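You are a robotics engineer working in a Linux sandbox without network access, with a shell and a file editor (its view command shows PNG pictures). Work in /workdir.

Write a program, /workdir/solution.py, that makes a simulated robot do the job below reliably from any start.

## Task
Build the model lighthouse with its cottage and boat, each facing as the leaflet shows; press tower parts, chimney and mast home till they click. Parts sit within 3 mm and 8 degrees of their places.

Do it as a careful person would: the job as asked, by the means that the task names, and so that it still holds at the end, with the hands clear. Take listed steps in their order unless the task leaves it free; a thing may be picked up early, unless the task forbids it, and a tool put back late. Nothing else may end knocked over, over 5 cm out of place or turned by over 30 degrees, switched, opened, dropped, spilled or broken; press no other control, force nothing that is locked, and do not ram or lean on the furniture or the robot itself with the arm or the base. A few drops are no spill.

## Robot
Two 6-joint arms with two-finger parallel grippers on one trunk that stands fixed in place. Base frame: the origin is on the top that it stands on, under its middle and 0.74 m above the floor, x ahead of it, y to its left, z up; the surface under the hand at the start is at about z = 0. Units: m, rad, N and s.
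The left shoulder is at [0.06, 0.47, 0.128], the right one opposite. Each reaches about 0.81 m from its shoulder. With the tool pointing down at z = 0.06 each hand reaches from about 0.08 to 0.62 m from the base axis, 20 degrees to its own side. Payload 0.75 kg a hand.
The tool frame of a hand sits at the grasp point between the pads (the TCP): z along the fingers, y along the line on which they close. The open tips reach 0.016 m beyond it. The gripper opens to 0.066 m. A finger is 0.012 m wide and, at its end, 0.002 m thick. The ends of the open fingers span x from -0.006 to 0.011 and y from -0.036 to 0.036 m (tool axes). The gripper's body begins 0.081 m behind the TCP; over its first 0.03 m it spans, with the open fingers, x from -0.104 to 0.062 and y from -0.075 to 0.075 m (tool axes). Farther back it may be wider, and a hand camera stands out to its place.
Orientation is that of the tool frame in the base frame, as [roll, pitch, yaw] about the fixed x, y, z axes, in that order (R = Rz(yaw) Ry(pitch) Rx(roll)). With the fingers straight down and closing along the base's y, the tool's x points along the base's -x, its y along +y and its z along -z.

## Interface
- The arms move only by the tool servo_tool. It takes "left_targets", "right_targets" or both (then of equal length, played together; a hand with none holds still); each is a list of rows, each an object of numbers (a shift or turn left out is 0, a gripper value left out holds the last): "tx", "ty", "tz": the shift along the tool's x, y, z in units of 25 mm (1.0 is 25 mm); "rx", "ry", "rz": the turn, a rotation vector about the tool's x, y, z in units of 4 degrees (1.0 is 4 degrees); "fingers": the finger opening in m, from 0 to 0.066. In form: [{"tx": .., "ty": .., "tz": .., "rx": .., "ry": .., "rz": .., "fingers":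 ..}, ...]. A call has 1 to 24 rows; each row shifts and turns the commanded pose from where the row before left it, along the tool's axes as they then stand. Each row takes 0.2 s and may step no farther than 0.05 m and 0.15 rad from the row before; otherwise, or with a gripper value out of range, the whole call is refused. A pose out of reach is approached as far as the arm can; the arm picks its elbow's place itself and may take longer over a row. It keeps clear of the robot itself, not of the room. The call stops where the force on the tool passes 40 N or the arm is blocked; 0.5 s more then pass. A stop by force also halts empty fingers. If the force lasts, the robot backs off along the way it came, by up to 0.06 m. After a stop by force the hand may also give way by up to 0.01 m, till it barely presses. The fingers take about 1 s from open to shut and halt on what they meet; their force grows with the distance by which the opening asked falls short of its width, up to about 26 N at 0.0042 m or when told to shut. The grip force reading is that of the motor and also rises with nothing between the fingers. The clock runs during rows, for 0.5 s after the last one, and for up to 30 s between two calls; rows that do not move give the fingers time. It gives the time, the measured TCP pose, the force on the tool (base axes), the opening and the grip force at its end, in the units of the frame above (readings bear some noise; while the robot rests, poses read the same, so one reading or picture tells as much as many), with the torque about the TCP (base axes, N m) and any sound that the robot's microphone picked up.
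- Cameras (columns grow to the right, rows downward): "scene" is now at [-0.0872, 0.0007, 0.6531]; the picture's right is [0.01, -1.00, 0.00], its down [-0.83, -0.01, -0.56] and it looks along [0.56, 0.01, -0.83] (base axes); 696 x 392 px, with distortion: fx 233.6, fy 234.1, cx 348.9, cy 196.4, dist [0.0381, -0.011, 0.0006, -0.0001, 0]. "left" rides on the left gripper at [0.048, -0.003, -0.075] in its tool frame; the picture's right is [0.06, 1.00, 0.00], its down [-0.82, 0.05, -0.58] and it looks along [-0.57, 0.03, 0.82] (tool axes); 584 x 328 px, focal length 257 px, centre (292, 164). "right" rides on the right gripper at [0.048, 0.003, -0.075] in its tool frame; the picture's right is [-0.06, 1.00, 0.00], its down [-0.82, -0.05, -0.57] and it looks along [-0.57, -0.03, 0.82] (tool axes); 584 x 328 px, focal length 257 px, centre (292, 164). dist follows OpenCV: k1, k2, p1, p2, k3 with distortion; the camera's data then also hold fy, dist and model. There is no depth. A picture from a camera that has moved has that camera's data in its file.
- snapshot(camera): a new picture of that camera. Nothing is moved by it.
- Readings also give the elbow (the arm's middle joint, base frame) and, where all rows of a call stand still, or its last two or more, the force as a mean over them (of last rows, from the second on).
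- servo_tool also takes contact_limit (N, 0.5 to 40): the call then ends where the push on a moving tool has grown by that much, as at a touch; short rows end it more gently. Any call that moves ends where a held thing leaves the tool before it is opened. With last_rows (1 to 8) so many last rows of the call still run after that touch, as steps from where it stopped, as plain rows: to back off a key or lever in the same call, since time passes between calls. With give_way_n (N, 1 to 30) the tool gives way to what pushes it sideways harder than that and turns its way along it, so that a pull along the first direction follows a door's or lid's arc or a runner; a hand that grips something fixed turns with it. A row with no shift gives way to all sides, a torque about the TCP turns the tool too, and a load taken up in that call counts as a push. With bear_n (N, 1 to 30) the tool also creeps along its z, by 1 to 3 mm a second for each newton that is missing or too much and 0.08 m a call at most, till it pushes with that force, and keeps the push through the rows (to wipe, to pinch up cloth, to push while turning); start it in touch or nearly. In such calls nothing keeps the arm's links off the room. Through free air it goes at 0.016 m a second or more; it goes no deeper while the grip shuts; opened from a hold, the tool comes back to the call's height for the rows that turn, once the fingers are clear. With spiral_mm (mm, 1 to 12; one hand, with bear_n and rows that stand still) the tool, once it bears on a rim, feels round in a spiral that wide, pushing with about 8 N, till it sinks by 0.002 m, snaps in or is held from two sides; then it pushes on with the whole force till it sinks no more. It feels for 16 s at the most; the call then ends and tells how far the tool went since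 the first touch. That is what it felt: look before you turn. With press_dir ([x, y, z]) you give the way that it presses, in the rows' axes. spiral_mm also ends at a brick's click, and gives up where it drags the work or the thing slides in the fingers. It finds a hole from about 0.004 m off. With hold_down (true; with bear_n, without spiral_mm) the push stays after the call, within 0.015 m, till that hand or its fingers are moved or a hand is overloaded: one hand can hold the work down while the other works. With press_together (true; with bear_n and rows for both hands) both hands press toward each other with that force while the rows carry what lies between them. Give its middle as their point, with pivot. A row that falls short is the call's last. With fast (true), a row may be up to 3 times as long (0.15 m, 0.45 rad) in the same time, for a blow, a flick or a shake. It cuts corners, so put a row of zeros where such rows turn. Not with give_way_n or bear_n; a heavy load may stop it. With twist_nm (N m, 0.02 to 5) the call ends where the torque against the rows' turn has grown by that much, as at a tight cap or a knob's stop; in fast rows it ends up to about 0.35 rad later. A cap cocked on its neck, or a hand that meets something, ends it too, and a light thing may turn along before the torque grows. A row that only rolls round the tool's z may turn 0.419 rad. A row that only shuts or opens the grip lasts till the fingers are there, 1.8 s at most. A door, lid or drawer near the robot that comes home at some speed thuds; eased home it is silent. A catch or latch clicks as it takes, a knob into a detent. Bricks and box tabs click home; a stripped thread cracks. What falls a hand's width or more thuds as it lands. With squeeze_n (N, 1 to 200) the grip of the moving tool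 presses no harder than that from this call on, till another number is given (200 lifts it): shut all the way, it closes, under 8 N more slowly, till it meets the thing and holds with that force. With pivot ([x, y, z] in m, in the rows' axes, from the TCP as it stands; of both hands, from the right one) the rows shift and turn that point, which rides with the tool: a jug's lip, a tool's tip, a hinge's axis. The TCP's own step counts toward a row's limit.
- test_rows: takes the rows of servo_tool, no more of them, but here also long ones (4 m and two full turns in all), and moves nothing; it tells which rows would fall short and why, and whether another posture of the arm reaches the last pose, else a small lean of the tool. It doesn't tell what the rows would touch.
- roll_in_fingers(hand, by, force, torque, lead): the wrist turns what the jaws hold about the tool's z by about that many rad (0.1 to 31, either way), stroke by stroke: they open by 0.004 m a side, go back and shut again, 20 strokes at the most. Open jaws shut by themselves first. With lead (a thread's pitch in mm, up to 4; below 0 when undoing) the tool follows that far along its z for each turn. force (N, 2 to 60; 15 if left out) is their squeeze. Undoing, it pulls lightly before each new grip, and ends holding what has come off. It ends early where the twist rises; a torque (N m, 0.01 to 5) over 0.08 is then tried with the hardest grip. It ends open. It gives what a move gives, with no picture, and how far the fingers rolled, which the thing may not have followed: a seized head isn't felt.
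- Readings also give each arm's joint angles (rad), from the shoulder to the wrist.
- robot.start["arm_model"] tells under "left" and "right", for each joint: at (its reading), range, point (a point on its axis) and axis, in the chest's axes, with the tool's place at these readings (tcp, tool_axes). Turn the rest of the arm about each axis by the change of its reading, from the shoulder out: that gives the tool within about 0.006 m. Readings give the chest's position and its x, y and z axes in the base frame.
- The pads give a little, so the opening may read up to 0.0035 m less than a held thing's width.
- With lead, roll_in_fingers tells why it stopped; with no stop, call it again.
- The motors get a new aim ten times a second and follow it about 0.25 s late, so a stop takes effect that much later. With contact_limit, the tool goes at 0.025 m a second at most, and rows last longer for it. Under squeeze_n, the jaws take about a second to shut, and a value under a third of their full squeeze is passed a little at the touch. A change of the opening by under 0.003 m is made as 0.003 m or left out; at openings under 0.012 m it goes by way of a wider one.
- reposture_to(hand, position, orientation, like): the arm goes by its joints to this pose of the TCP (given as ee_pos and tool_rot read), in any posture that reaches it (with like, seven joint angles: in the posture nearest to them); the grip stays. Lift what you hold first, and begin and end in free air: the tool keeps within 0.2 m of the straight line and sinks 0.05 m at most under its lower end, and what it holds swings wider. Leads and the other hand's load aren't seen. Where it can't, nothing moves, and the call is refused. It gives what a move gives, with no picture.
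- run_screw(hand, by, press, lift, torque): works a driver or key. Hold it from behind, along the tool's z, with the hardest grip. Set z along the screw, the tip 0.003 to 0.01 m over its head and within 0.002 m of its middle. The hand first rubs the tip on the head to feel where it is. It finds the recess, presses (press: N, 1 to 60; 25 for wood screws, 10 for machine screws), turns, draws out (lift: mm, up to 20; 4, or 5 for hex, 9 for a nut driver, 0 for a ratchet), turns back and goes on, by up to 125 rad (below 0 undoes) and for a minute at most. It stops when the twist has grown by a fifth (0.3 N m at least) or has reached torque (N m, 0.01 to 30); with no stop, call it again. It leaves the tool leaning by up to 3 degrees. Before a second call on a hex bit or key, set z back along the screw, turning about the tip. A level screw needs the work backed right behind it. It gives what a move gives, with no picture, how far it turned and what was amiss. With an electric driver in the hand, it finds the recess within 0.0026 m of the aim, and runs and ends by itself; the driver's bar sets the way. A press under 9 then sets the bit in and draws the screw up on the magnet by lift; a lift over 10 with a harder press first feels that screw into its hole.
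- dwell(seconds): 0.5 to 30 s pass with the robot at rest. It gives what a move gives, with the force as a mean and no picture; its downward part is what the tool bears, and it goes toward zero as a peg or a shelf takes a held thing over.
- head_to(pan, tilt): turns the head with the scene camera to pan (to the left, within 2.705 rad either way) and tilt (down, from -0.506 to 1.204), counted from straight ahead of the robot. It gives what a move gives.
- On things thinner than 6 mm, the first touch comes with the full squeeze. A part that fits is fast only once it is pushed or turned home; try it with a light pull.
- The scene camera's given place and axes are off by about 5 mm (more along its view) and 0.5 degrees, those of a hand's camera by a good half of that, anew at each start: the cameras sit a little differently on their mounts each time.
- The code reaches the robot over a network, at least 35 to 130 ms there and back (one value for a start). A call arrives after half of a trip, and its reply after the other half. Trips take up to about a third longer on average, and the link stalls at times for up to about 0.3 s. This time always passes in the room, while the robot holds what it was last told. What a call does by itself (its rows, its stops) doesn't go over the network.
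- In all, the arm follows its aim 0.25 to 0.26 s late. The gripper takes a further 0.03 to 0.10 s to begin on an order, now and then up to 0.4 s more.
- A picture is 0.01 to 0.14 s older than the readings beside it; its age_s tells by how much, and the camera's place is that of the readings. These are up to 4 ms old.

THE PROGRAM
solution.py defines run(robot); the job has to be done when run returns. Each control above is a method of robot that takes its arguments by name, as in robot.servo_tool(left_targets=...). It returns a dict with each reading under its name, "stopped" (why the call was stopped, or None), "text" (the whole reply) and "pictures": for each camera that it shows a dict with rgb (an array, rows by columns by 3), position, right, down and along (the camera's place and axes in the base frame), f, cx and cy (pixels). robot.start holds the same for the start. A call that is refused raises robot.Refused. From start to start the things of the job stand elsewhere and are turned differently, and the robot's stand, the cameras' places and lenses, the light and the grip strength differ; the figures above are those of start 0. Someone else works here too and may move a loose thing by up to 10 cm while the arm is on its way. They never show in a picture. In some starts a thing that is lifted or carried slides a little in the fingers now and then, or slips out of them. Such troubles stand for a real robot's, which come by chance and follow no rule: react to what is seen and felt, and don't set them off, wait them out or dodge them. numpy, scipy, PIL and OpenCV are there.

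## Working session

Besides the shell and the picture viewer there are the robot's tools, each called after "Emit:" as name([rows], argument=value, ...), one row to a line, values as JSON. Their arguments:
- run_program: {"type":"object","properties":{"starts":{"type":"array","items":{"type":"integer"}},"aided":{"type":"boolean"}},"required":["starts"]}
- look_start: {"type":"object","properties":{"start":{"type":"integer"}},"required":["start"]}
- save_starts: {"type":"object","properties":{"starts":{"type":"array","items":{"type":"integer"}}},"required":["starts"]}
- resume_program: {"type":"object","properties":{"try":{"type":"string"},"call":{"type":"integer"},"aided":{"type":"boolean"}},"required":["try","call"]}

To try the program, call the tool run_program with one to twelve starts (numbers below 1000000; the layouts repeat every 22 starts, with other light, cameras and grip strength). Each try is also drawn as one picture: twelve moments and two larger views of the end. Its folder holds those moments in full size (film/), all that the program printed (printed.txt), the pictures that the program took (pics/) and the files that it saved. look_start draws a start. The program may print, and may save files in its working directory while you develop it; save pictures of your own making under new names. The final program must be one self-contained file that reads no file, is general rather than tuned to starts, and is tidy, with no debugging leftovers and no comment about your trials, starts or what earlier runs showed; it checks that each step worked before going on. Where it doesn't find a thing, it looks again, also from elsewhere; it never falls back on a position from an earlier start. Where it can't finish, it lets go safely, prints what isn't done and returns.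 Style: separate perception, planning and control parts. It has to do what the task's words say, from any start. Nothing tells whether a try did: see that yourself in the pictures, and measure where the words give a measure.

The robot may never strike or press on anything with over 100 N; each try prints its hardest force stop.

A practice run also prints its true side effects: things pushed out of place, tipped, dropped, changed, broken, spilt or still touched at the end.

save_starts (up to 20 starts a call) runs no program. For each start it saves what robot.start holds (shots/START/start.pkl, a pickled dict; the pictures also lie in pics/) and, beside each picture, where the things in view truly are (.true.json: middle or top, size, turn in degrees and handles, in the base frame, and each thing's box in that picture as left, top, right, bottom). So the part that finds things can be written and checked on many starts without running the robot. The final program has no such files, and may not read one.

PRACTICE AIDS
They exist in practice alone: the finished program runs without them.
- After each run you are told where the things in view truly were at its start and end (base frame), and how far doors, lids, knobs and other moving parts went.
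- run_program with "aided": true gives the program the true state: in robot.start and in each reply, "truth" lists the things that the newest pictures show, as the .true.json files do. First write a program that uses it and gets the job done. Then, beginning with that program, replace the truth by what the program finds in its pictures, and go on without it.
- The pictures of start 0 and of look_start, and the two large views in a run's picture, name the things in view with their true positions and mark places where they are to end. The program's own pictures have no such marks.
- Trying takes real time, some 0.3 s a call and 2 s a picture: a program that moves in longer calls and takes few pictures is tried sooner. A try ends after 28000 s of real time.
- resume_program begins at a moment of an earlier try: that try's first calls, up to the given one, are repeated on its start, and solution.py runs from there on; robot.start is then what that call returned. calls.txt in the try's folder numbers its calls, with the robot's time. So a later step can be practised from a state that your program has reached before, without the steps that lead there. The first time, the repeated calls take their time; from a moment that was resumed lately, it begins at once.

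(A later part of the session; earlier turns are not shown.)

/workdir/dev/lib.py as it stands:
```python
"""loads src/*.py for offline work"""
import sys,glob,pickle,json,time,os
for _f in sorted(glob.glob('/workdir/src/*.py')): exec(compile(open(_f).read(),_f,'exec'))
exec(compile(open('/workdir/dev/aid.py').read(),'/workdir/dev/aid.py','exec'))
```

```bash
cd /workdir && cat src/50_belief.py src/55_world.py
```

```text
# ======================================================================================
# Perception: the joint estimate of arms, cameras and things
# ======================================================================================

class Belief:
    """A Kalman filter over small corrections to everything that is only roughly known."""

    def __init__(self):
        self.covariance = np.zeros((0, 0))
        self.owners = []

    def enrol(self, owner, covariance):
        """Gives an owner its slots in the state."""
        start = len(self.covariance)
        self.covariance = np.pad(self.covariance, (0, len(covariance)))
        self.owners.append(owner)
        owner.slots = slice(start, start + len(covariance))
        self.reset(owner.slots, covariance)

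    def reset(self, slots, covariance):
        self.covariance[slots] = self.covariance[:, slots] = 0
        self.covariance[slots, slots] = covariance

    def locate(self, node):
        """The pose of a node in the base frame, and how it depends on the state."""
        pose, own = node.local()
        matrix = np.zeros((6, len(self.covariance)))
        matrix[:, node.slots] = own
        if node.parent is None:
            return pose, matrix
        above, inherited = self.locate(node.parent)
        axes = above[:3, :3]
        return above @ pose, lever(axes @ pose[:3, 3]) @ inherited + np.kron(np.eye(2), axes) @ matrix

    def relative(self, node, other):
        """The pose of a node, and how its place relative to another depends on the state."""
        pose, matrix = self.locate(node)
        if other is not None:
            base, base_matrix = self.locate(other)
            matrix = matrix - lever(pose[:3, 3] - base[:3, 3]) @ base_matrix
        return pose, matrix

    def doubt(self, node, other=None):
        matrix = self.relative(node, other)[1]
        return matrix @ self.covariance @ matrix.T

    def absorb(self, matrix, prior, step, information):
        """Takes in a fit that moved a relative pose with this prior by step."""
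        gain = np.linalg.solve(prior, matrix @ self.covariance).T
        shrink = prior - np.linalg.inv(np.linalg.inv(prior) + information)
        self.covariance = self.covariance - gain @ shrink @ gain.T
        self.covariance = (self.covariance + self.covariance.T) / 2
        change = gain @ step
        for owner in self.owners:
            owner.correct(change[owner.slots])

    def measure(self, node, other, pose, information):
        """Takes in that a node has this pose, judged from the other node, in the ways that the information covers."""
        now, matrix = self.relative(node, other)
        prior = matrix @ self.covariance @ matrix.T + spread(0.02 * MM, 0.01 * DEG)
        step = np.linalg.solve(np.linalg.inv(prior) + information, information @ difference(pose, now))
        self.absorb(matrix, prior, step, information)

    def attach(self, node, parent, noise):
        """Hangs a node on another parent where it stands, adding noise given in the base frame."""
        pose, matrix = self.relative(node, parent)
        above = np.eye(4) if parent is None else self.locate(parent)[0]
        back = np.kron(np.eye(2), above[:3, :3].T)
        change = np.eye(len(self.covariance))
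        change[node.slots] = back @ matrix
        self.covariance = change @ self.covariance @ change.T
        self.covariance[node.slots, node.slots] += back @ noise @ back.T
        node.parent, node.pose = parent, inverse(above) @ pose


class Node:
    """A rigid frame with a pose in its parent's frame, or in the base frame."""

    def __init__(self, belief, pose, covariance, parent=None):
        self.pose, self.parent = pose, parent
        belief.enrol(self, covariance)

    def local(self):
        return self.pose, np.eye(6)

    def correct(self, change):
        self.pose = nudge(self.pose, change)

    def placed(self):
        return self.local()[0] if self.parent is None else self.parent.placed() @ self.pose


class Thing(Node):
    def __init__(self, belief, name, kind, pose, covariance):
        super().__init__(belief, pose, covariance)
        self.name, self.kind = name, kind
        self.lost = False        # it isn't where it was
        self.examined = False    # how it lies and faces has been seen from close by
        self.suspect = False     # it was left at its place, but not as it should be
        self.home = False        # it has been seen to sit in its place

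    def known(self):
        return not self.lost and (not isinstance(self.parent, Thing) or self.parent.known())

    def middle(self):
        return apply(self.placed(), self.kind.mesh.middle)

    def upright(self):
        return self.placed()[2, 2] > 0.97


class Tool(Node):
    """Where an arm's tool truly is: its readings corrected by joint offsets, a shifted and tilted base,
    and a small local error that fades as the arm moves on."""

    PRIOR = np.diag(np.r_[np.array([1.5, 1.2, 1.5, 4.5, 3, 3]) * DEG, [7 * MM] * 3, [0.5 * DEG] * 2] ** 2)
    LOCAL = spread(0.6 * MM, 0.15 * DEG)

    def __init__(self, belief, side, joints):
        self.belief, self.side, self.joints, self.parent = belief, side, joints, None
        self.errors = np.zeros(17)
        belief.enrol(self, np.pad(self.PRIOR, (0, 6)) + np.pad(self.LOCAL, (11, 0)))

    def correct(self, change):
        self.errors = self.errors + change

    def base(self):
        return nudge(frame(SHOULDER[self.side]), np.r_[self.errors[6:11], 0]) @ frame(-SHOULDER[self.side])

    def links_at(self, joints):
        base = self.base()
        upper, fore, tool = (base @ link for link in links(self.side, joints + self.errors[:6]))
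        return upper, fore, frame(tool[..., :3, 3] + self.errors[11:14], cv2.Rodrigues(self.errors[14:])[0] @ tool[..., :3, :3])

    def at(self, joints):
        return self.links_at(joints)[2]

    def joints_for(self, pose):
        """The joint readings at which the tool truly has this pose."""
        pose = frame(pose[..., :3, 3] - self.errors[11:14], cv2.Rodrigues(-self.errors[14:])[0] @ pose[..., :3, :3])
        return backward(self.side, inverse(self.base()) @ pose) - self.errors[:6]

    def local(self):
        pose = self.at(self.joints)
        return pose, np.c_[jacobian(self.side, self.joints + self.errors[:6]),
                           lever(pose[:3, 3] - SHOULDER[self.side])[:, :5], np.eye(6)]

    def note(self, joints):
        """Takes a new reading."""
        kept = np.exp(-norm((joints - self.joints) * (1, 1, 1, 0.4, 0.6, 0.3)) / 0.4)
        slots, covariance = slice(self.slots.stop - 6, self.slots.stop), self.belief.covariance
        self.joints = joints
        self.errors[11:] *= kept
        covariance[slots] *= kept
        covariance[:, slots] *= kept
        covariance[slots, slots] += (1 - kept ** 2) * self.LOCAL
# ======================================================================================
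# Perception: the world
# ======================================================================================

def reading(reply, side):
    return frame(reply[side + "_ee_pos"], Rotation.from_euler("xyz", reply[side + "_tool_rot"]).as_matrix())


def joints_in(reply, side):
    """The joint angles; the pose is read more finely than the joints are."""
    coarse, fine = np.delete(reply[side + "_joint angles"], 2), backward(side, reading(reply, side))
    return fine if np.abs(fine - coarse).max() < 0.03 else coarse


@dataclass(eq=False)
class Shot:
    """A hand camera's picture with the state of its arm."""
    view: View
    side: str
    joints: np.ndarray
    qualities: dict = field(default_factory=dict)    # of the fit of each thing
    absent: list = field(default_factory=list)       # the things that should show plainly, but don't

    def sight(self, target):
        return unit(target - self.view.pose[:3, 3])


class Ground:
    """A map of the table: how far each place is from its edge, and from clutter that lies on it."""

    CELL, CLUTTER_TOP = 0.005, 0.15

    def __init__(self):
        self.low = WORKSPACE[0] - WORKSPACE[1] - 0.2
        self.shape = np.rint(2 * (WORKSPACE[1] + 0.2) / self.CELL).astype(int)
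        self.inland, self.room = np.ones(self.shape), np.ones(self.shape)

    def survey(self, view, things, middle):
        """Maps the table that has these things on it and reaches to the middle."""
        places = np.pad(np.moveaxis(np.indices(self.shape), 0, -1) * self.CELL + self.low, ((0, 0), (0, 0), (0, 1)))
        pixels = view.pixels(places)
        seen = view.lookup(view.usable, pixels)
        known = seen & view.lookup(view.cover([apply(thing.placed(), thing.kind.mesh.hull) for thing in things], 2), pixels)
        tones = view.lookup(view.tones(), pixels) - PALETTE["table"][:3]
        bare = opened(seen & (norm(tones / (0.12, 0.16, 1)) < 1), 3)
        regions = cv2.connectedComponents((bare | known).astype("u1"))[1]
        low = view.lookup(view.cover([apply(thing.placed(), thing.kind.mesh.hull) for thing in things if thing.kind.mesh.high[2] < 0.02]), pixels)
        cells = np.argwhere((regions == regions[self.cells(middle[None])]) & (bare | low))
        table = cv2.fillConvexPoly(np.zeros(self.shape, "u1"), cv2.convexHull(cells[:, ::-1].astype("i4")), 1)
        self.inland = cv2.distanceTransform(table, cv2.DIST_L2, 5) * self.CELL
        own = (np.min([norm(places - SHOULDER[side]) for side in SIDES], 0) < 0.24) | (places[..., 0] < 0.15)
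        clutter = opened((self.inland > 0) & seen & ~bare & ~known & ~own, 13)
        clutter |= np.abs(places[..., 1]) > WORKSPACE[1, 1] + 0.12
        self.room = np.minimum(cv2.distanceTransform((~clutter).astype("u1"), cv2.DIST_L2, 5) * self.CELL, 1)

    def cells(self, points):
        return tuple(np.clip(np.rint((points[:, :2] - self.low) / self.CELL).astype(int), 0, self.shape - 1).T)

    def distance(self, points):
        """How far points are from the table and the clutter on it."""
        return np.minimum(points[:, 2], np.hypot(self.room[self.cells(points)], np.maximum(points[:, 2] - self.CLUTTER_TOP, 0)))

    def firm(self, points, margin):
        return self.inland[self.cells(points)] > margin


def opened(mask, width):
    """The parts of a mask that are at least so many cells wide."""
    return cv2.morphologyEx(mask.astype("u1"), cv2.MORPH_OPEN, cv2.getStructuringElement(cv2.MORPH_ELLIPSE, (width, width))) > 0


class World:
    """What is known about the things on the table, the arms and their cameras."""

    def __init__(self, start):
        self.belief, self.things, self.ground = Belief(), {}, Ground()
        self.tools = {side: Tool(self.belief, side, joints_in(start, side)) for side in SIDES}
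        self.openings = {side: start[side + "_opening"] for side in SIDES}
        self.clicks = 0        # the joints that have snapped home and not popped out
        self.popped = False    # a joint has popped out since all were last shut
        self.mounts = {side: inverse(reading(start, side)) @ View(start["pictures"][side]).pose for side in SIDES}
        self.cameras = {side: Node(self.belief, self.mounts[side], MOUNT_DOUBT, self.tools[side]) for side in SIDES}

    def put(self, name, kind, pose, covariance, beside=None):
        """Enters a thing, or gives a known one a fresh place. The covariance may be relative to another node."""
        if name not in self.things:
            self.things[name] = Thing(self.belief, name, kind, pose, covariance)
        thing = self.things[name]
        thing.pose, thing.parent, thing.lost = pose if beside is None else inverse(beside.placed()) @ pose, beside, False
        self.belief.reset(thing.slots, np.zeros((6, 6)))
        self.belief.attach(thing, None, covariance)
        return thing

    def loosen(self, thing, noise):
        """Allows for a thing having shifted by so much (base frame)."""
        self.belief.attach(thing, thing.parent, noise)

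    def hear(self, reply):
        sounds = reply.get("heard") or ""
        self.clicks += sounds.count("snap") - sounds.count("pop")
        self.popped |= "pop" in sounds
        return reply

    def fitted(self):
        return [self.things[kind.name] for kind in PARTS if kind.name in self.things and self.things[kind.name].home]

    def undone(self, *more):
        """How many joints of the fitted pieces, and of any more, have yet to click."""
        return sum(thing.kind.clicks for thing in {*more, *self.fitted()}) - self.clicks

    def clicked(self, thing):
        return thing.kind.clicks and self.undone(thing) <= 0

    def present(self):
        return [thing for thing in self.things.values() if thing.known()]

    def knows(self, name):
        return name in self.things and self.things[name].known()

    def held(self, side):
        return [thing for thing in self.present() if thing.parent is self.tools[side]]

    def near(self, place, reach):
        """The things within reach of a place, nearest first."""
        distances = {thing: norm(thing.middle() - place) - thing.kind.mesh.radius for thing in self.present()}
        return sorted((thing for thing in distances if distances[thing] < reach), key=distances.get)

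    def seat(self, kind):
        """Where a piece belongs."""
        return self.things[kind.on].placed() @ frame(np.array(kind.seat) * MM)

    def own_seat(self, thing):
        """Of the poses in which a piece sits in its place, the one nearest to how it is turned now."""
        kind = thing.kind
        seats = self.seat(kind) @ frame(rotation=turn(2, np.arange(0, 360, 1 if kind.round else 360 / kind.fold) * DEG))
        if kind.reversible:
            seats = np.r_[seats, seats @ frame(2 * kind.mesh.middle, turn(1, np.pi))]
        return seats[(seats[:, :3, :3] * thing.placed()[:3, :3]).sum((1, 2)).argmax()]

    def misfit(self, thing):
        """How far the lower end of a piece is from its place, and how far the piece is tilted and turned."""
        place, seat = self.seat(thing.kind)[:3, 3], self.own_seat(thing)
        return np.r_[apply(thing.placed() @ inverse(seat), place) - place, difference(thing.placed(), seat)[3:]]

    def sits(self, thing, height=2.6 * MM):
        """Whether a piece is on its peg, no more than so high over its place."""
        miss = self.misfit(thing)
        return norm(miss[:2]) < 2.8 * MM and miss[2] < height and norm(miss[3:5]) < 6 * DEG and abs(miss[5]) < 7.5 * DEG

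    def on_peg(self, thing):
        return self.sits(thing, (thing.kind.depth - 2) * MM)

    def reseat(self, thing, height, covariance):
        """Supposes a piece to be at a height over its place."""
        support = self.things[thing.kind.on]
        thing.pose, thing.parent = inverse(support.placed()) @ shifted(self.own_seat(thing), UP * height), support
        thing.lost = False
        self.belief.reset(thing.slots, covariance)

    def floor(self, points):
        """The height of the table, tray or island under points."""
        heights = np.zeros(len(points))
        for thing in self.present():
            for pose, half, _ in thing.kind.solids if thing.kind.name in ("tray", "island") else ():
                inside = (np.abs(apply(inverse(thing.placed() @ pose), points)[:, :2]) < half[:2]).all(1)
                heights = np.maximum(heights, (pose[2, 3] + half[2]) * inside * (half[:2].min() > 0.02))
        return heights

    def bodies(self, without=None):
        return [(thing.kind.mesh, thing.placed()) for thing in self.present() if thing is not without]

    def take(self, picture, side):
        """Makes a shot of a hand camera's picture, with the fingers masked."""
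        view, tool = View(picture), self.tools[side]
        joints = backward(side, view.pose @ inverse(self.mounts[side]))
        if np.abs(joints - tool.joints).max() < 0.05:
            tool.note(joints)
        view.pose = self.cameras[side].placed()
        view.usable &= ~view.cover([apply(tool.placed(), cloud) for cloud in finger_hulls(self.openings[side])], 2)
        return Shot(view, side, tool.joints)

    def views(self, shots):
        """The views of shots, placed by what is now known about the arms."""
        for shot in shots:
            shot.view.pose = self.tools[shot.side].at(shot.joints) @ self.cameras[shot.side].pose
        return [shot.view for shot in shots]

    def match(self, view, camera, thing, slack=0):
        """Fits a thing in a view. Gives None if it is out of sight."""
        pose, matrix = self.belief.relative(thing, camera)
        bodies = [(thing.kind.mesh, pose)] + self.bodies(thing)
        outline = view.outline(bodies)
        if outline is None or len(outline.points) * outline.gap < 30 or outline.share < 0.2:
            return None
        prior = matrix @ self.belief.covariance @ matrix.T + view.bias(thing.kind.mesh, pose, outline) + slack
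        fit = register(view, bodies, prior, outline)
        if fit is None:
            return None
        colours = colour_match(view, [(thing.kind.mesh, fit.pose)] + bodies[1:])
        found = Match(matrix, prior, difference(fit.pose, pose), fit.information, fit.quality * min(colours / 0.45, 1),
                     outline.share)
        if surprise(found.step, prior) > 30:
            found.quality = 0.0
        return found

    def sight(self, shot, thing, slack=None):
        """Fits a thing in a shot and learns from it; slack is how far it may have been shifted since it was last seen.

        Gives the quality of the fit, or None if the thing is out of sight.
        """
        view, camera = shot.view, self.cameras[shot.side]
        view.pose = camera.placed()
        found = self.match(view, camera, thing)
        if found is None:
            return None
        freer = None if slack is None else self.match(view, camera, thing, slack)
        if freer and freer.quality > max(found.quality - 0.03, GOOD_FIT) and surprise(freer.step, found.prior) > 14:
            self.loosen(thing, slack)
            found = self.match(view, camera, thing) or found
        if found.quality > GOOD_FIT:
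            self.belief.absorb(found.matrix, found.prior, found.step, found.information)
            view.pose = camera.placed()
        shot.qualities[thing.name] = found.quality
        if found.quality < POOR_FIT and found.share > 0.45:
            shot.absent.append(thing)
        return found.quality


@dataclass
class Match:
    matrix: np.ndarray          # how the thing's pose, judged from the camera, depends on the state
    prior: np.ndarray
    step: np.ndarray            # from the expected pose to the one that fits
    information: np.ndarray
    quality: float
    share: float                # how much of the thing's edges is in sight


def surprise(step, covariance):
    return step @ np.linalg.solve(covariance, step)


MOUNT_DOUBT = spread(1.6 * MM, 0.25 * DEG)
GOOD_FIT, POOR_FIT = 0.4, 0.25
```

```bash
cd /workdir && cat dev/x_trace.py dev/x5.py && cat dev/t33.py && cat dev/x8.py && cat dev/x6.py | head -120
```

```text
# tracing wrapper round the real program: log.txt (details), short prints, overlay pictures v###.jpg, checkpoints ck####.pkl
exec(open('/workdir/dev/aid.py').read())
import sys,pickle,time,traceback,os,io
LOG=open('log.txt','w',buffering=1)
def log(*a): print(*a,file=LOG)
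CAP=globals().get('CAP',1700); CAP_S=globals().get('CAP_S',4000); T0=time.time(); RESUME=globals().get('RESUME'); HOOK=globals().get('HOOK'); FIX=globals().get('FIX')
class Spy:
    def __init__(s,robot):
        s.robot,s.start,s.Refused,s.truth,s.n,s.log=robot,robot.start,robot.Refused,{},0,[]; s.see(robot.start)
    def see(s,r):
        for t in r.get('truth') or []:
            if t['name'] in TRUE: s.truth[TRUE[t['name']]]=dict(t,n=s.n)
    def __getattr__(s,name):
        def call(**kw):
            if s.n>CAP or time.time()-T0>CAP_S: raise SystemError('dev cap')
            try: r=getattr(s.robot,name)(**kw)
            except s.Refused as e: log('REFUSED',s.n,name,e); s.log.append((name,kw,None)); raise
            s.n+=1; s.see(r); s.log.append((name,kw,{k:v for k,v in r.items() if k!='text'} if KEEP else None))
            if r.get('stopped') or r.get('heard'): log('  !!',s.n,(r.get('stopped') or '')[:150],r.get('heard',''))
            return r
        return call
KEEP=True; SPY=None
class Pk(pickle.Pickler):
    def persistent_id(s,o):
        if isinstance(o,Kind): return 'kind:'+o.name
        if isinstance(o,Spy): return 'robot:'
        if isinstance(o,type) and globals().get(o.__name__) is o and o.__name__ not in('Counter','Rotation'): return 'class:'+o.__name__
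class Upk(pickle.Unpickler):
    def persistent_load(s,p):
        a,b=p.split(':'); return KINDS[b] if a=='kind' else SPY if a=='robot' else globals()[b]
def checkpoint(job):
    with open('ck%04d.pkl'%SPY.n,'wb') as f: Pk(f).dump(job)
def short(n): return n if ' ' not in n else ''.join(x[0] for x in n.split())
def wrap_method(cls,name,before=None,after=None):
    f=getattr(cls,name)
    def g(self,*a,**k):
        if before: before(self,*a,**k)
        r=f(self,*a,**k)
        if after: after(self,r,*a,**k)
        return r
    setattr(cls,name,g)
def true_rel(w,name):
    """error of the estimate, judged from the island"""
    T=SPY.truth
    if name not in T or T[name]['n']!=SPY.n or 'island' not in T: return ''
    k=KINDS[name]; P=inverse(w.things['island'].placed())@w.things[name].placed(); Q=inverse(true_pose(T['island']))
    e=apply(P,k.mesh.middle)-apply(Q,T[name]['centre'])
    if isinstance(w.things[name].parent,Tool) and k.on!='island' and k.on in T and T[k.on]['n']==SPY.n and w.things[k.on].home:
        e=e-(apply(inverse(w.things['island'].placed()),w.things[k.on].middle())-apply(Q,T[k.on]['centre']))
    return ' err[%s]'%' '.join('%.1f'%v for v in true_pose(T['island'])[:3,:3]@e/MM)+(' yaw %.0f'%np.degrees(wrap(heading(P)-heading(Q)-T[name]['yaw']*DEG)))*(not k.round)+' tilt %d/%.0f'%(T[name]['tilt'],np.degrees(np.arccos(np.clip(P[2,2],-1,1))))
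FOCUS=[None]
def after_look(s,shot,arm,things,shifted=()):
    w=s.world; f=FOCUS[0]
    log('  look',SPY.n,arm.side[0],' '.join('%s %.2f%s'%(short(k)[:5],v,'!'*(w.things[k] in shot.absent)) for k,v in shot.qualities.items()),true_rel(w,f.name) if f is not None and not f.lost else '')
    B=w.bodies(); cv2.imwrite('v%04d.jpg'%SPY.n,label(draw(shot.view,B,[i for i,t in enumerate(w.present()) if t.name in shot.qualities],s=1.5),'%d %s'%(SPY.n,f.name if f else '')),[1,88])
wrap_method(Scout,'look',after=after_look)
def state(arm,tag):
    r=arm.reply; s=arm.side; f=FOCUS[0]; w=arm.world; x=''
    if f is not None and f.parent is arm.tool and w.knows(f.kind.on):
        m=w.misfit(f); d=m[:3]/MM
        if norm(d)<60: x=' rel[%.1f %.1f %.1f] tilt %.1f'%(*d,norm(m[3:5])/DEG)
    log('   ',SPY.n,tag,'e[%.1f %.1f %.1f]'%tuple(arm.error()/MM),'lag',' '.join('%d'%v for v in (arm.commanded()-arm.tool.joints)*1e3),'F %.0f %.0f %.0f'%tuple(r[s+'_contact_force']),'op %.1f'%(r[s+'_opening']/MM),x)
wrap_method(Arm,'creep',after=lambda a,r,*x,**k:state(a,'creep' if k.get('upright',True) else 'lower'))
wrap_method(Arm,'command_to',after=lambda a,r,*x:state(a,'cmd') if sys._getframe(2).f_code.co_name not in('creep','send') else 0)
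wrap_method(Arm,'grip',after=lambda a,r,*x:state(a,'grip'))
wrap_method(Arm,'travel',after=lambda a,r,*x:state(a,'travel'))
def begin(tag):
    def f(h,*a):
        FOCUS[0]=h.thing; m=h.move; T=(m.source if tag=='pick' else m.target)@m.hold.tool
        log('==',SPY.n,tag,h.thing.name,m.side,'exact' if m.hold.exact else 'pinch','w%.0f'%(m.hold.width/MM),'lean %.0f'%np.degrees(np.arctan2(-T[2,0],-T[2,2])),'at',T[:3,3].round(3),'q',h.arm.tool.joints_for(T).round(2))
    return f
for nm in('grasp','fit','set_down'): wrap_method(Handler,nm,before=begin('pick' if nm=='grasp' else nm))
wrap_method(Handler,'back_off',before=lambda h:log('==',SPY.n,'back off'))
wrap_method(Handler,'press',after=lambda h,r,*a:log('  pressed',r))
wrap_method(World,'sits',after=lambda w,r,t,*a:0 if a else log('  sits',t.name,r,six(w.misfit(t))))
wrap_method(Scout,'accept',before=lambda s,t:log('  accept',six(s.world.misfit(t)),'owed',s.world.undone(t)))
def ins(s,t): FOCUS[0]=t; log('==',SPY.n,'inspect',t.name)
wrap_method(Scout,'inspect',before=ins,after=lambda s,r,t:log('  examined',t.examined,six(s.world.misfit(t))))
wrap_method(Stroke,'push',after=lambda s,r,f,b:state(s.arm,('press%d' if sys._getframe(2).f_code.co_name=='press' else 'lower%d')%f))
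wrap_method(Stroke,'lift',after=lambda s,r,f:state(s.arm,'lift'))
def ex(s,t,*a): FOCUS[0]=t; log('==',SPY.n,'examine',t.name,t.middle().round(3))
wrap_method(Scout,'examine',before=ex,after=lambda s,r,t,*a:log('  examined',t.examined,true_rel(s.world,t.name) if t.examined else ''))
def se(s,*a):
    m=[k.name for k in PARTS if not s.world.knows(k.name)]
    if m: log('==',SPY.n,'search',m)
wrap_method(Scout,'search',before=se)
wrap_method(Scout,'survey_table',before=lambda s:log('==',SPY.n,'survey_table'))
wrap_method(Job,'step',before=lambda j,k:checkpoint(j))
wrap_method(Job,'press_again',before=lambda j,t,m:log('==',SPY.n,'press again',t.name,m))
wrap_method(Scout,'review',before=lambda s:log('==',SPY.n,'review'))
_identify=identify
def identify(*a):
    r=_identify(*a); log('  identified',' '.join('%s %.2f'%(short(t.name),v) for t,v in r.items())); return r
_recognise=recognise
def recognise(w,v,t,p):
    r=_recognise(w,v,t,p); log('  recognised %.2f'%r,not t.lost); return r
_facings=facings
def facings(*a):
    P,sc=_facings(*a); far=np.abs(wrap((np.arange(len(sc))-sc.argmax())*2*np.pi/len(sc)))>.22; log('  facings best',sc.argmax(),'margin %.0f'%-sc[far].max()); return P,sc
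_init=Trouble.__init__
def init(self,*a): _init(self,*a); log('TROUBLE',SPY.n,str(self)[:200])
Trouble.__init__=init
if RESUME:
    def _resume(job,robot):
        job.__dict__.update(Upk(open('/workdir/runs/%s/ck%04d.pkl'%RESUME,'rb')).load().__dict__); SPY.n=RESUME[1]; job.prepare=lambda:job.__dict__.pop('prepare'); FIX and FIX(job)
    Job.__init__=_resume
if HOOK: HOOK()
_run=run
def run(robot):
    global SPY
    SPY=Spy(robot); t=time.time()
    try: _run(SPY)
    except Exception: log(traceback.format_exc()); print(traceback.format_exc()[-300:])
    finally:
        print('calls',SPY.n,'real %.0f'%(time.time()-t))
        if KEEP: pickle.dump((SPY.start,SPY.log),open('log.pkl','wb'))
CAP=1900; CAP_S=6000
exec(open('/workdir/dev/x_trace.py').read())
exec(open('/workdir/dev/lib.py').read())
import re
run,a,b=sys.argv[1],int(sys.argv[2]),int(sys.argv[3])
start,L=pickle.load(open(f'/workdir/runs/{run}/log.pkl','rb')); L=[l for l in L if l[2] is not None]
tag={}; n0=None
for l in open(f'/workdir/runs/{run}/log.txt'):
    t=l.split()
    if n0 is None and t[0]=='==': n0=int(t[1]); n0=0 if n0<5 else n0
    if len(t)>1 and t[0].isdigit(): tag[int(t[0])]=t[1].ljust(7)+(' '+l[l.find('rel')+3:].split(']')[0]+']' if 'rel' in l else '')+' L '+' '.join(t[t.index('lag')+2:t.index('lag')+6:1])
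Z=dict(zip([p.name for p in PARTS],np.array([30,68,102,136,170,204,218.5,218,249.6])))
last=None;xy=None
for i,(n,kw,r) in list(enumerate(L,n0))[:b-n0]:
    T={TRUE.get(t['name']):t for t in r.get('truth') or []}
    if 'foot' in T: xy=np.array(T['foot']['centre'][:2])
    elif xy is None and 'gallery' in T: xy=np.array(T['gallery']['centre'][:2])
    if i+1<a or xy is None: continue
    s=' '.join('%s%s%s'%(''.join(x[0] for x in k.name.split()),'+%.0f'%dz if dz>.6 else '','/%d'%T[k.name]['tilt'] if T[k.name]['tilt'] else '')+('@%.0f'%T[k.name]['yaw'] if len(sys.argv)>4 else '') for k in PARTS[:9] if k.name in T and norm(T[k.name]['centre'][:2]-xy)<.02 and abs(dz:=T[k.name]['foot_top_z'][0]/MM-Z[k.name])<14)
    print(i+1,tag.get(i+1,n[:4]),'|',s,r.get('heard') or '')
# dead joint: press the ring over it directly
RESUME=('024_start2',461); CAP=900; CAP_S=1500
def FIX(job):
    w=job.world; n=w.clicks; w.clicks=Counter({PARTS[0]:n}); w.site=PARTS[0]
def side_move(w,t,show=False):
    global STEEPEST
    STEEPEST=88*DEG
    holds=exact_holds(t.kind); st=Station(w,t,holds,t.placed(),True)
    st.costs={s:strain(st.joints[s]).max(0)+np.where(np.ptp(st.joints[s],axis=0).max(1)<.9,0,np.inf)+(norm(yielding(s,st.joints[s][0],-20*UP))/.045)**2 for s in SIDES}
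    st.costs={s:np.where(np.isfinite(c),c,np.inf) for s,c in st.costs.items()}
    pb=globals()['piece_balls']; globals()['piece_balls']=lambda k:np.array([[0,0,1.,0]]); st.check(); globals()['piece_balls']=pb
    tab=st.table(); i=tab.argmin(); s,hh=divmod(i,len(holds)); s=SIDES[s]; P=st.pose_for(s,hh); STEEPEST=62*DEG
    T=P@holds[hh].tool
    if show: print(t.name,s,'cost %.1f'%tab[i],'n',np.isfinite(tab).sum(),'lean %.0f'%np.degrees(np.arctan2(-T[2,0],-T[2,2])),w.tools[s].joints_for(T).round(2))
    return Move(t,s,holds[hh],P,P,True)
def HOOK():
    def exp(job):
        w=job.world; g=w.things['gallery']; K=g.kind
        h=job.handler=Handler(job.scout,plan_move(w,g)); h.grasp(); arm=h.arm; hold=h.move.hold
        st=Stroke(arm); out=turn(2,180*DEG)@unit((arm.tool.placed()[:3,3]-SHOULDER[arm.side])*(1,1,0))
        for s in range(10):
            st.steer(out*.8*MM); st.send(LAG_RESTING[1]); state(arm,'shove')
            if not w.clicked(K): break
        h.let_go(True); h.draw_back(True)
        for name in ('wide red ring','wide white ring'):
            if w.clicked(K): break
            t=w.things[name]; h=job.handler=Handler(job.scout,side_move(w,t,True)); h.grasp()
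            t.kind=dataclasses.replace(t.kind) if 0 else t.kind
            cl=w.clicked; w.clicked=lambda k:cl(K)
            h.press(24,False); h.arm.relax(); h.let_go(True); h.draw_back(True); del w.clicked
            log('  clicks after',name,w.clicks[PARTS[0]])
    Job.build=exp
exec(open('/workdir/dev/x_trace.py').read())
# pop / recover experiment on the gallery
RESUME=('024_start2',461); CAP=1400; CAP_S=1500
def FIX(job):
    w=job.world; n=w.clicks; w.clicks=Counter({PARTS[0]:n}); w.site=PARTS[0]
def HOOK():
    def exp(job):
        w=job.world; g=w.things['gallery']; K=g.kind
        h=job.handler=Handler(job.scout,plan_move(w,g)); h.grasp(); arm=h.arm; hold=h.move.hold
        def afresh():
            h.let_go(True); h.watch_fitted()
            try: h.close_in()
            except Trouble: h.close_in()
        def A(): afresh(); h.press(24,False); arm.relax()
        def B(): afresh(); h.press(27,True); arm.relax()
        def C():
            afresh(); T=arm.tool.placed(); c=frame(g.placed()[:3,3])
            for a in (4,8,8): arm.creep(h.joints(c@frame(rotation=turn(2,a*DEG))@inverse(c)@T))
            h.let_go(True); g.pose=g.pose@frame(rotation=turn(2,-8*DEG)); arm.creep(h.joints(h.grasp_pose())); h.close_in(); h.press(24,False); arm.relax()
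        def D():
            afresh(); T=arm.tool.placed()
            for a in (2,4,4): arm.creep(h.joints(T,a*MM*UP))
            A()
        def E():
            h.let_go(True); h.watch_fitted(); T=h.grasp_pose(); low=apply(T,TIP_CORNERS); low=low[low[:,2].argmin()]
            P=shifted(T,apply(g.placed(),np.array([0,0,22*MM]))-low)
            h.glide(lambda:T,0*UP,25*MM*UP,3); arm.grip(.014); h.glide(lambda:P,(T-P)[:3,3]+25*MM*UP,6*MM*UP,3); h.glide(lambda:P,6*MM*UP,1*MM*UP,3)
            w.belief.attach(g,arm.tool,spread(.5*MM,DEG)); g.pose=inverse(P)@w.own_seat(g)
            h.press(36,False); arm.relax(); w.reseat(g,0,spread(.8*MM,DEG))
            h.glide(lambda:P,0*UP,12*MM*UP,2); arm.grip(.066); h.glide(lambda:T,(P-T)[:3,3]+12*MM*UP,15*MM*UP,3); h.glide(lambda:T,15*MM*UP,0*UP,3); h.close_in()
        orders=['AEDCB','ADCEB','ACDEB']; hard=0
        for k in range(12):
            ang=[180,0,150,30][k%4]; log('== %d shove %g'%(SPY.n,ang))
            if k: afresh()
            st=Stroke(arm); out=turn(2,ang*DEG)@unit((arm.tool.placed()[:3,3]-SHOULDER[arm.side])*(1,1,0))
            for s in range(10):
                st.steer(out*.8*MM); st.send(LAG_RESTING[1]); state(arm,'shove')
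                if not w.clicked(K): break
            for r in orders[hard%3]:
                log('== %d remedy %s'%(SPY.n,r)); locals()[r]() if 0 else dict(A=A,B=B,C=C,D=D,E=E)[r](); log('  clicks after',r,w.clicks[PARTS[0]])
                if w.clicked(K): break
            hard+=r!='A'
            if not w.clicked(K): return
    Job.build=exp
exec(open('/workdir/dev/x_trace.py').read())
```

```bash
cd /workdir && python3 dev/sm.py 029_start3 029_start1 2>&1 | cut -c1-220
```

```text
# 029_start3
  2 survey_table  
  38 examine glass   0.61 True err[-1.6 -3.5 -0.1] tilt 0/0
  41 examine gallery   0.60 True err[-1.6 -3.7 -0.3] tilt 0/0
  44 examine foot   0.77 m-0 0.71 m-0 m41 m1914 True err[-1.4 -2.2 0.2] yaw 0 tilt 0/0
  60 foot R20 > 20 x1 p12  snap [-0.3 -0.1 0.3 | 0.2 -0.4 0.0]
  113 wrr R20 > 20 x1 p12  snap [-0.3 -0.4 -0.5 | -0.2 -0.1 0.0]
  171 wwr R25   holde@178:.13! [T192 the fingers don't get down to the wwr]
  192 back off  
  199 examine wwr   0.78 True err[-0.7 -2.7 0.1] tilt 0/0
  203 wwr R35 > 35 x1 p27  snap [-0.1 -0.1 0.4 | -0.5 0.3 -0.0]
  267 nrr R25 > 25 x1 p27  snap [-0.5 -0.2 -0.4 | 0.4 -0.1 -0.0]
  336 nwr R30 > 30 x1 p18  [0.1 -0.0 0.8 | -0.1 0.3 -0.0] owed 1
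  402 press again nwr 30  
  402 nwr R30 x0 p30  [-0.1 0.2 0.6 | -0.2 0.3 -0.0] owed 1
  440 press again nwr 33  
  440 nwr R30 x0 p33  pop snap [-0.0 0.0 0.5 | -0.2 0.3 -0.0] owed 1
  482 press again foot 33  
  482 foot R65 x0 p33  [-0.0 -0.7 0.2 | -0.7 -0.2 -0.0] owed 1
  522 gallery R30 > 30 x1 p9  snap [0.2 0.3 0.0 | 0.4 -0.5 0.0]
  581 beacon R35 > 32 x7 p0  [-0.4 0.7 0.3 | -0.6 -0.8 -0.0]
  702 glass R35 > 48 x4 p0  beaco@734:.32 beaco@742:.04 beaco@760:.21! beaco@768:.06 beaco@786:.17! beaco@794:.06 beaco@810:.07! beaco@818:.07 pop snap [T834 the glass doesn't go onto its peg]
  834 back off  
  841 set_down glass right exact w31 lean 49  
  864 examine glass   0.52 0.55 True err[-1.9 -3.1 -0.4] tilt 0/0
  871 glass R35 > 35 x4 p0  beaco@898:.22! beaco@903:.18! beaco@911:.00 pop snap beaco@937:.18! beaco@945:.12 beaco@961:.36 beaco@969:.02 beaco@985:.19! beaco@993:.06 [T1008 the glass doesn't go onto its peg]
  1008 back off  
  1015 set_down glass right exact w31 lean -46   [REF 1017 reposture_to it found no way there; nothing moved] glass@1018:.14! thud,thud
  1059 examine glass   True err[-376.9 -77.6 388.1] tilt 180/44 [T1059 no arm can bring the glass to its place] [T1059 no arm can bring the glass to its place] [T1059 no arm can bring the glass to its place] [T1059 no ar
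# 029_start1
  2 survey_table  
  38 examine foot   0.67 m361 True err[0.1 -0.6 -0.0] yaw -1 tilt 0/0
  41 foot R20 > 19 x1 p15  snap [-0.3 0.1 0.4 | -0.2 -0.2 0.0]
  98 wrr R20 > 20 x1 p18  snap [-0.1 -0.1 -0.3 | -0.1 -0.1 0.0]
  156 wwr R30 > 30 x1 p9  holde@163:.28 holde@167:.28 holde@172:.26 snap [-0.1 -0.1 0.2 | -0.4 0.2 -0.0]
  213 nrr R25 > 25 x1 p12  holde@217:.32 holde@224:.38 snap [-0.3 -0.2 -0.2 | 0.2 -0.3 0.0]
  278 nwr R30 > 29 x1 p12  holde@289:.33 holde@294:.34 snap [0.0 0.0 0.2 | -0.0 0.2 -0.0]
  344 gallery R35 > 35 x1 p9  snap [0.0 -0.0 -0.1 | 0.3 -0.4 0.0]
  403 beacon R35 > 33 x1 p0  holde@410:.27 holde@414:.25 holde@419:.17! NOSIT[1.3 0.8 0.4 | 4.0 -5.7 0.0] [T456 the beacon doesn't sit in its place]
  456 back off  
  457 inspect beacon   True [0.1 -1.2 -1.1 | -0.1 -1.6 0.2] [0.1 -1.2 -1.1 | -0.1 -1.6 0.2]
  466 glass R40 > 40 x6 p0  pop pop snap [T609 the glass doesn't go onto its peg]
  609 back off  
  616 set_down glass right exact w31 lean 49  
  638 examine glass   0.62 True err[1.1 -0.7 -0.5] tilt 0/0
  642 glass R50 > 50 x1 p27  snap [-0.2 -0.2 -0.3 | -0.1 0.1 0.0] owed 1
  714 press again wrr 30  
  714 wrr R-65 x0 p15  snap [-0.2 -0.7 -0.6 | -0.5 0.1 0.0]
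  751 dome R40 > 39 x1 p12  snap [0.0 -0.1 -0.4 | -0.0 0.2 -0.0]
  811 examine cottage   0.73 m181 True err[-2.1 2.2 -0.0] yaw -0 tilt 0/0
  816 cottage L30 > 30 x1 p9  [-0.5 0.4 0.2 | 0.0 -0.1 -0.1]
  876 examine roof   0.66 m6061 True err[-1.0 1.3 -0.4] yaw -0 tilt 0/0
  880 roof L25 > 26 x1 p9  [-0.3 0.1 -0.2 | 0.1 -0.1 -0.3]
  932 examine chimney   0.75 0.75 True err[-1.2 0.5 -1.3] tilt 90/90
  940 chimney L-40 > 50 x2 p27  [0.5 -0.3 1.1 | -0.0 0.4 -0.0] owed 1
  1011 press again chimney 30  
  1011 chimney L20 x0 p30  [0.5 -0.3 0.5 | -0.2 0.2 -0.0] owed 1
  1052 press again chimney 33  
  1052 chimney L20 x0 p33  [0.6 -0.1 0.5 | -0.3 0.4 -0.0] owed 1
  1090 examine boat   0.68 m5174 True err[-1.4 1.7 0.3] yaw 0 tilt 0/0
  1094 boat L25 > 25 x1 p9  [0.5 2.1 -0.6 | -0.9 -1.3 -0.1]
  1155 wheelhouse L35 > 35 x1 p9  boat@1190:.28 boat@1208:.32 [0.1 0.2 0.0 | -1.4 -0.2 0.4]
  1208 mast L25 > 26 x1 p21  snap [0.3 -0.0 -0.0 | 0.8 1.0 -0.0]
  1271 review   NOSIT[0.4 2.9 -1.6 | 1.9 -0.3 1.6]
  1278 inspect boat   True [0.8 1.9 -0.6 | -0.3 1.4 -0.2] [0.8 1.9 -0.6 | -0.3 1.4 -0.2]
  1284 review   NOSIT[-1.4 0.0 2.9 | -0.9 -4.1 -1.8]
  1290 inspect cottage   True [0.7 -0.1 -0.1 | 0.5 -1.6 0.5] [0.7 -0.1 -0.1 | 0.5 -1.6 0.5]
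  1300 review  
```

```bash
cd /workdir && python3 dev/t33.py 029_start3 372 520 | cut -c1-130 | grep -v "snap$\|creep\|snapsh\|^[0-9]* snap " | head -110
```

```text
377 lower0  [-1.1 -0.2 7.5] L 0 -17 2 8 | f wrr wwr nrr nwr+7/1 
378 lower0  [-1.4 -0.5 5.9] L -4 -16 2 5 | f wrr wwr nrr nwr+5/1 
379 cmd     [-1.5 -0.8 5.8] L -19 -6 0 0 | f wrr wwr nrr nwr+5/1 
380 grip    L -18 -7 0 -2 | f wrr wwr nrr nwr+2 
387 grip    L -32 -9 -5 4 | f wrr wwr nrr nwr+2 
388 press3  [0.5 0.1 0.9] L 3 -4 3 9 | f wrr wwr nrr nwr+1 
389 press6  [0.4 0.1 0.9] L 7 0 0 12 | f wrr wwr nrr nwr+1/1 
390 press9  [-0.0 -0.3 0.7] L 11 4 0 10 | f wrr wwr nrr nwr+1/1 
391 press12 [0.5 -0.6 0.7] L 16 9 1 12 | f wrr wwr nrr nwr+1/1 
392 press15 [0.3 -0.6 0.2] L 23 8 3 19 | f wrr wwr nrr nwr+1/1 
393 press18 [-0.3 -0.7 -1.6] L 25 9 3 21 | f wrr wwr nrr nwr/2 
394 cmd     [-0.2 -0.4 -1.1] L -20 -2 -1 -2 | f wrr wwr nrr nwr+1/1 
395 cmd     [-0.1 -0.4 -1.1] L -19 -5 0 0 | f wrr wwr nrr nwr+1/1 
396 grip    L -19 -5 0 -2 | f wrr wwr nrr nwr+2 
401 serv | f wrr wwr nrr nwr+2 
403 grip    L -30 -8 -1 9 | f wrr wwr nrr nwr+2 
404 serv | f wrr wwr nrr nwr+2 
405 travel  L -12 -6 -2 -4 | f wrr wwr nrr nwr+2 
421 grip    L -12 3 0 -8 | f wrr wwr nrr nwr+2 
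422 press3  [0.5 -0.2 0.5] L 5 -6 0 9 | f wrr wwr nrr nwr+2 
423 press6  [0.3 -0.3 0.5] L 6 -1 -1 8 | f wrr wwr nrr nwr+2 
424 press9  [0.4 -0.2 0.4] L 13 0 -2 14 | f wrr wwr nrr nwr+2 
425 press12 [0.0 -0.5 0.5] L 16 6 -1 9 | f wrr wwr nrr nwr+2 
426 press15 [0.1 -0.4 0.4] L 19 15 -3 5 | f wrr wwr nrr nwr+1 
427 press18 [0.5 -0.1 0.3] L 26 17 -4 11 | f wrr wwr nrr nwr+1 
428 press21 [0.5 -0.3 0.3] L 35 13 -2 22 | f wrr wwr nrr nwr+1 
429 press24 [0.2 -0.5 0.3] L 36 17 -3 21 | f wrr wwr nrr nwr+1 
430 press27 [-0.0 -0.6 0.4] L 40 22 -4 20 | f wrr wwr nrr nwr+1 
431 press30 [0.1 -0.6 0.3] L 45 26 -4 21 | f wrr wwr nrr nwr+1 
432 cmd     [0.1 -0.4 0.3] L -20 -5 0 0 | f wrr wwr nrr nwr+2 
433 cmd     [0.1 -0.4 0.3] L -19 -6 0 0 | f wrr wwr nrr nwr+2 
434 grip    L -19 -6 0 -2 | f wrr wwr nrr nwr+2 
439 serv | f wrr wwr nrr nwr+2 
441 grip    L -37 -7 4 -1 | f wrr wwr nrr nwr+2 
442 serv | f wrr wwr nrr nwr+2 
443 travel  L -12 -3 -3 -8 | f wrr wwr nrr nwr+2 
462 grip    L -33 -17 7 3 | f wrr wwr nrr nwr+2 
463 press3  [0.4 -0.0 0.4] L 4 -4 -2 7 | f wrr wwr nrr nwr+2 
464 press6  [0.3 -0.1 0.3] L 7 0 -3 8 | f wrr wwr nrr nwr+2 
465 press9  [0.4 -0.1 0.2] L 11 3 -3 10 | f wrr wwr nrr nwr+2 
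466 press12 [0.5 0.1 0.3] L 14 13 0 6 | f wrr wwr nrr nwr+2 
467 press15 [0.7 0.1 0.3] L 21 16 -1 10 | f wrr wwr nrr nwr+2 
468 press18 [0.6 0.1 0.3] L 26 19 -1 14 | f wrr wwr nrr nwr+2 
469 press21 [0.7 0.1 0.2] L 31 22 -2 17 | f wrr wwr nrr nwr+1 
470 press24 [0.6 0.0 0.1] L 36 25 -2 21 | f wrr wwr nrr nwr+1 
471 press27 [0.4 -0.2 -0.1] L 41 27 -3 23 | f wrr wwr nrr nwr+2 
472 press30 [-0.0 -0.1 -0.5] L 45 31 -3 24 | f wrr wwr nrr nwr+2 
473 press33 [0.2 -0.4 -1.2] L 50 32 -3 28 | f wrr wwr nrr nwr+1 pop
475 cmd     [0.4 -0.0 -1.5] L -19 -5 0 0 | f wrr wwr nrr nwr+2 
476 grip    L -18 -6 0 0 | f wrr wwr nrr nwr+2 
481 serv | f wrr wwr nrr nwr+2 
483 grip    L -36 -14 -2 2 | f wrr wwr nrr nwr+2 
484 serv | f wrr wwr nrr nwr+2 
485 travel  L -7 -5 -5 1 | f wrr wwr nrr nwr+2 
502 grip    L -27 -3 12 4 | f wrr wwr nrr nwr+2 
503 press3  [-0.1 -0.6 0.4] L 2 0 -5 -5 | f wrr wwr nrr nwr+2 
504 press6  [-0.1 -0.7 0.3] L 8 1 -14 -4 | f wrr wwr nrr nwr+2 
505 press9  [-0.1 -0.7 0.4] L 11 6 -18 -8 | f wrr wwr nrr nwr+2 
506 press12 [-0.2 -0.7 0.4] L 17 9 -22 -9 | f wrr wwr nrr nwr+2 
507 press15 [-0.2 -0.7 0.4] L 21 13 -29 -11 | f wrr wwr nrr nwr+2 
508 press18 [-0.2 -0.7 0.4] L 26 16 -36 -14 | f wrr wwr nrr nwr+2 
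509 press21 [-0.2 -0.7 0.5] L 31 20 -39 -14 | f wrr wwr nrr nwr+2 
510 press24 [-0.3 -0.8 0.5] L 36 25 -37 -15 | f wrr wwr nrr nwr+2 
511 press27 [-0.3 -0.8 0.5] L 40 30 -41 -17 | f wrr wwr nrr nwr+2 
512 press30 [-0.3 -0.9 0.4] L 45 32 -48 -19 | f wrr wwr nrr nwr+2 
513 press33 [-0.4 -0.9 0.5] L 50 36 -52 -20 | f wrr wwr nrr nwr+2 
514 cmd     [-0.2 -0.7 0.3] L -20 -2 7 1 | f wrr wwr nrr nwr+2 
515 cmd     [-0.2 -0.7 0.3] L -19 -6 0 0 | f wrr wwr nrr nwr+2 
516 grip    L -19 -5 5 3 | f wrr wwr nrr nwr+2 
```

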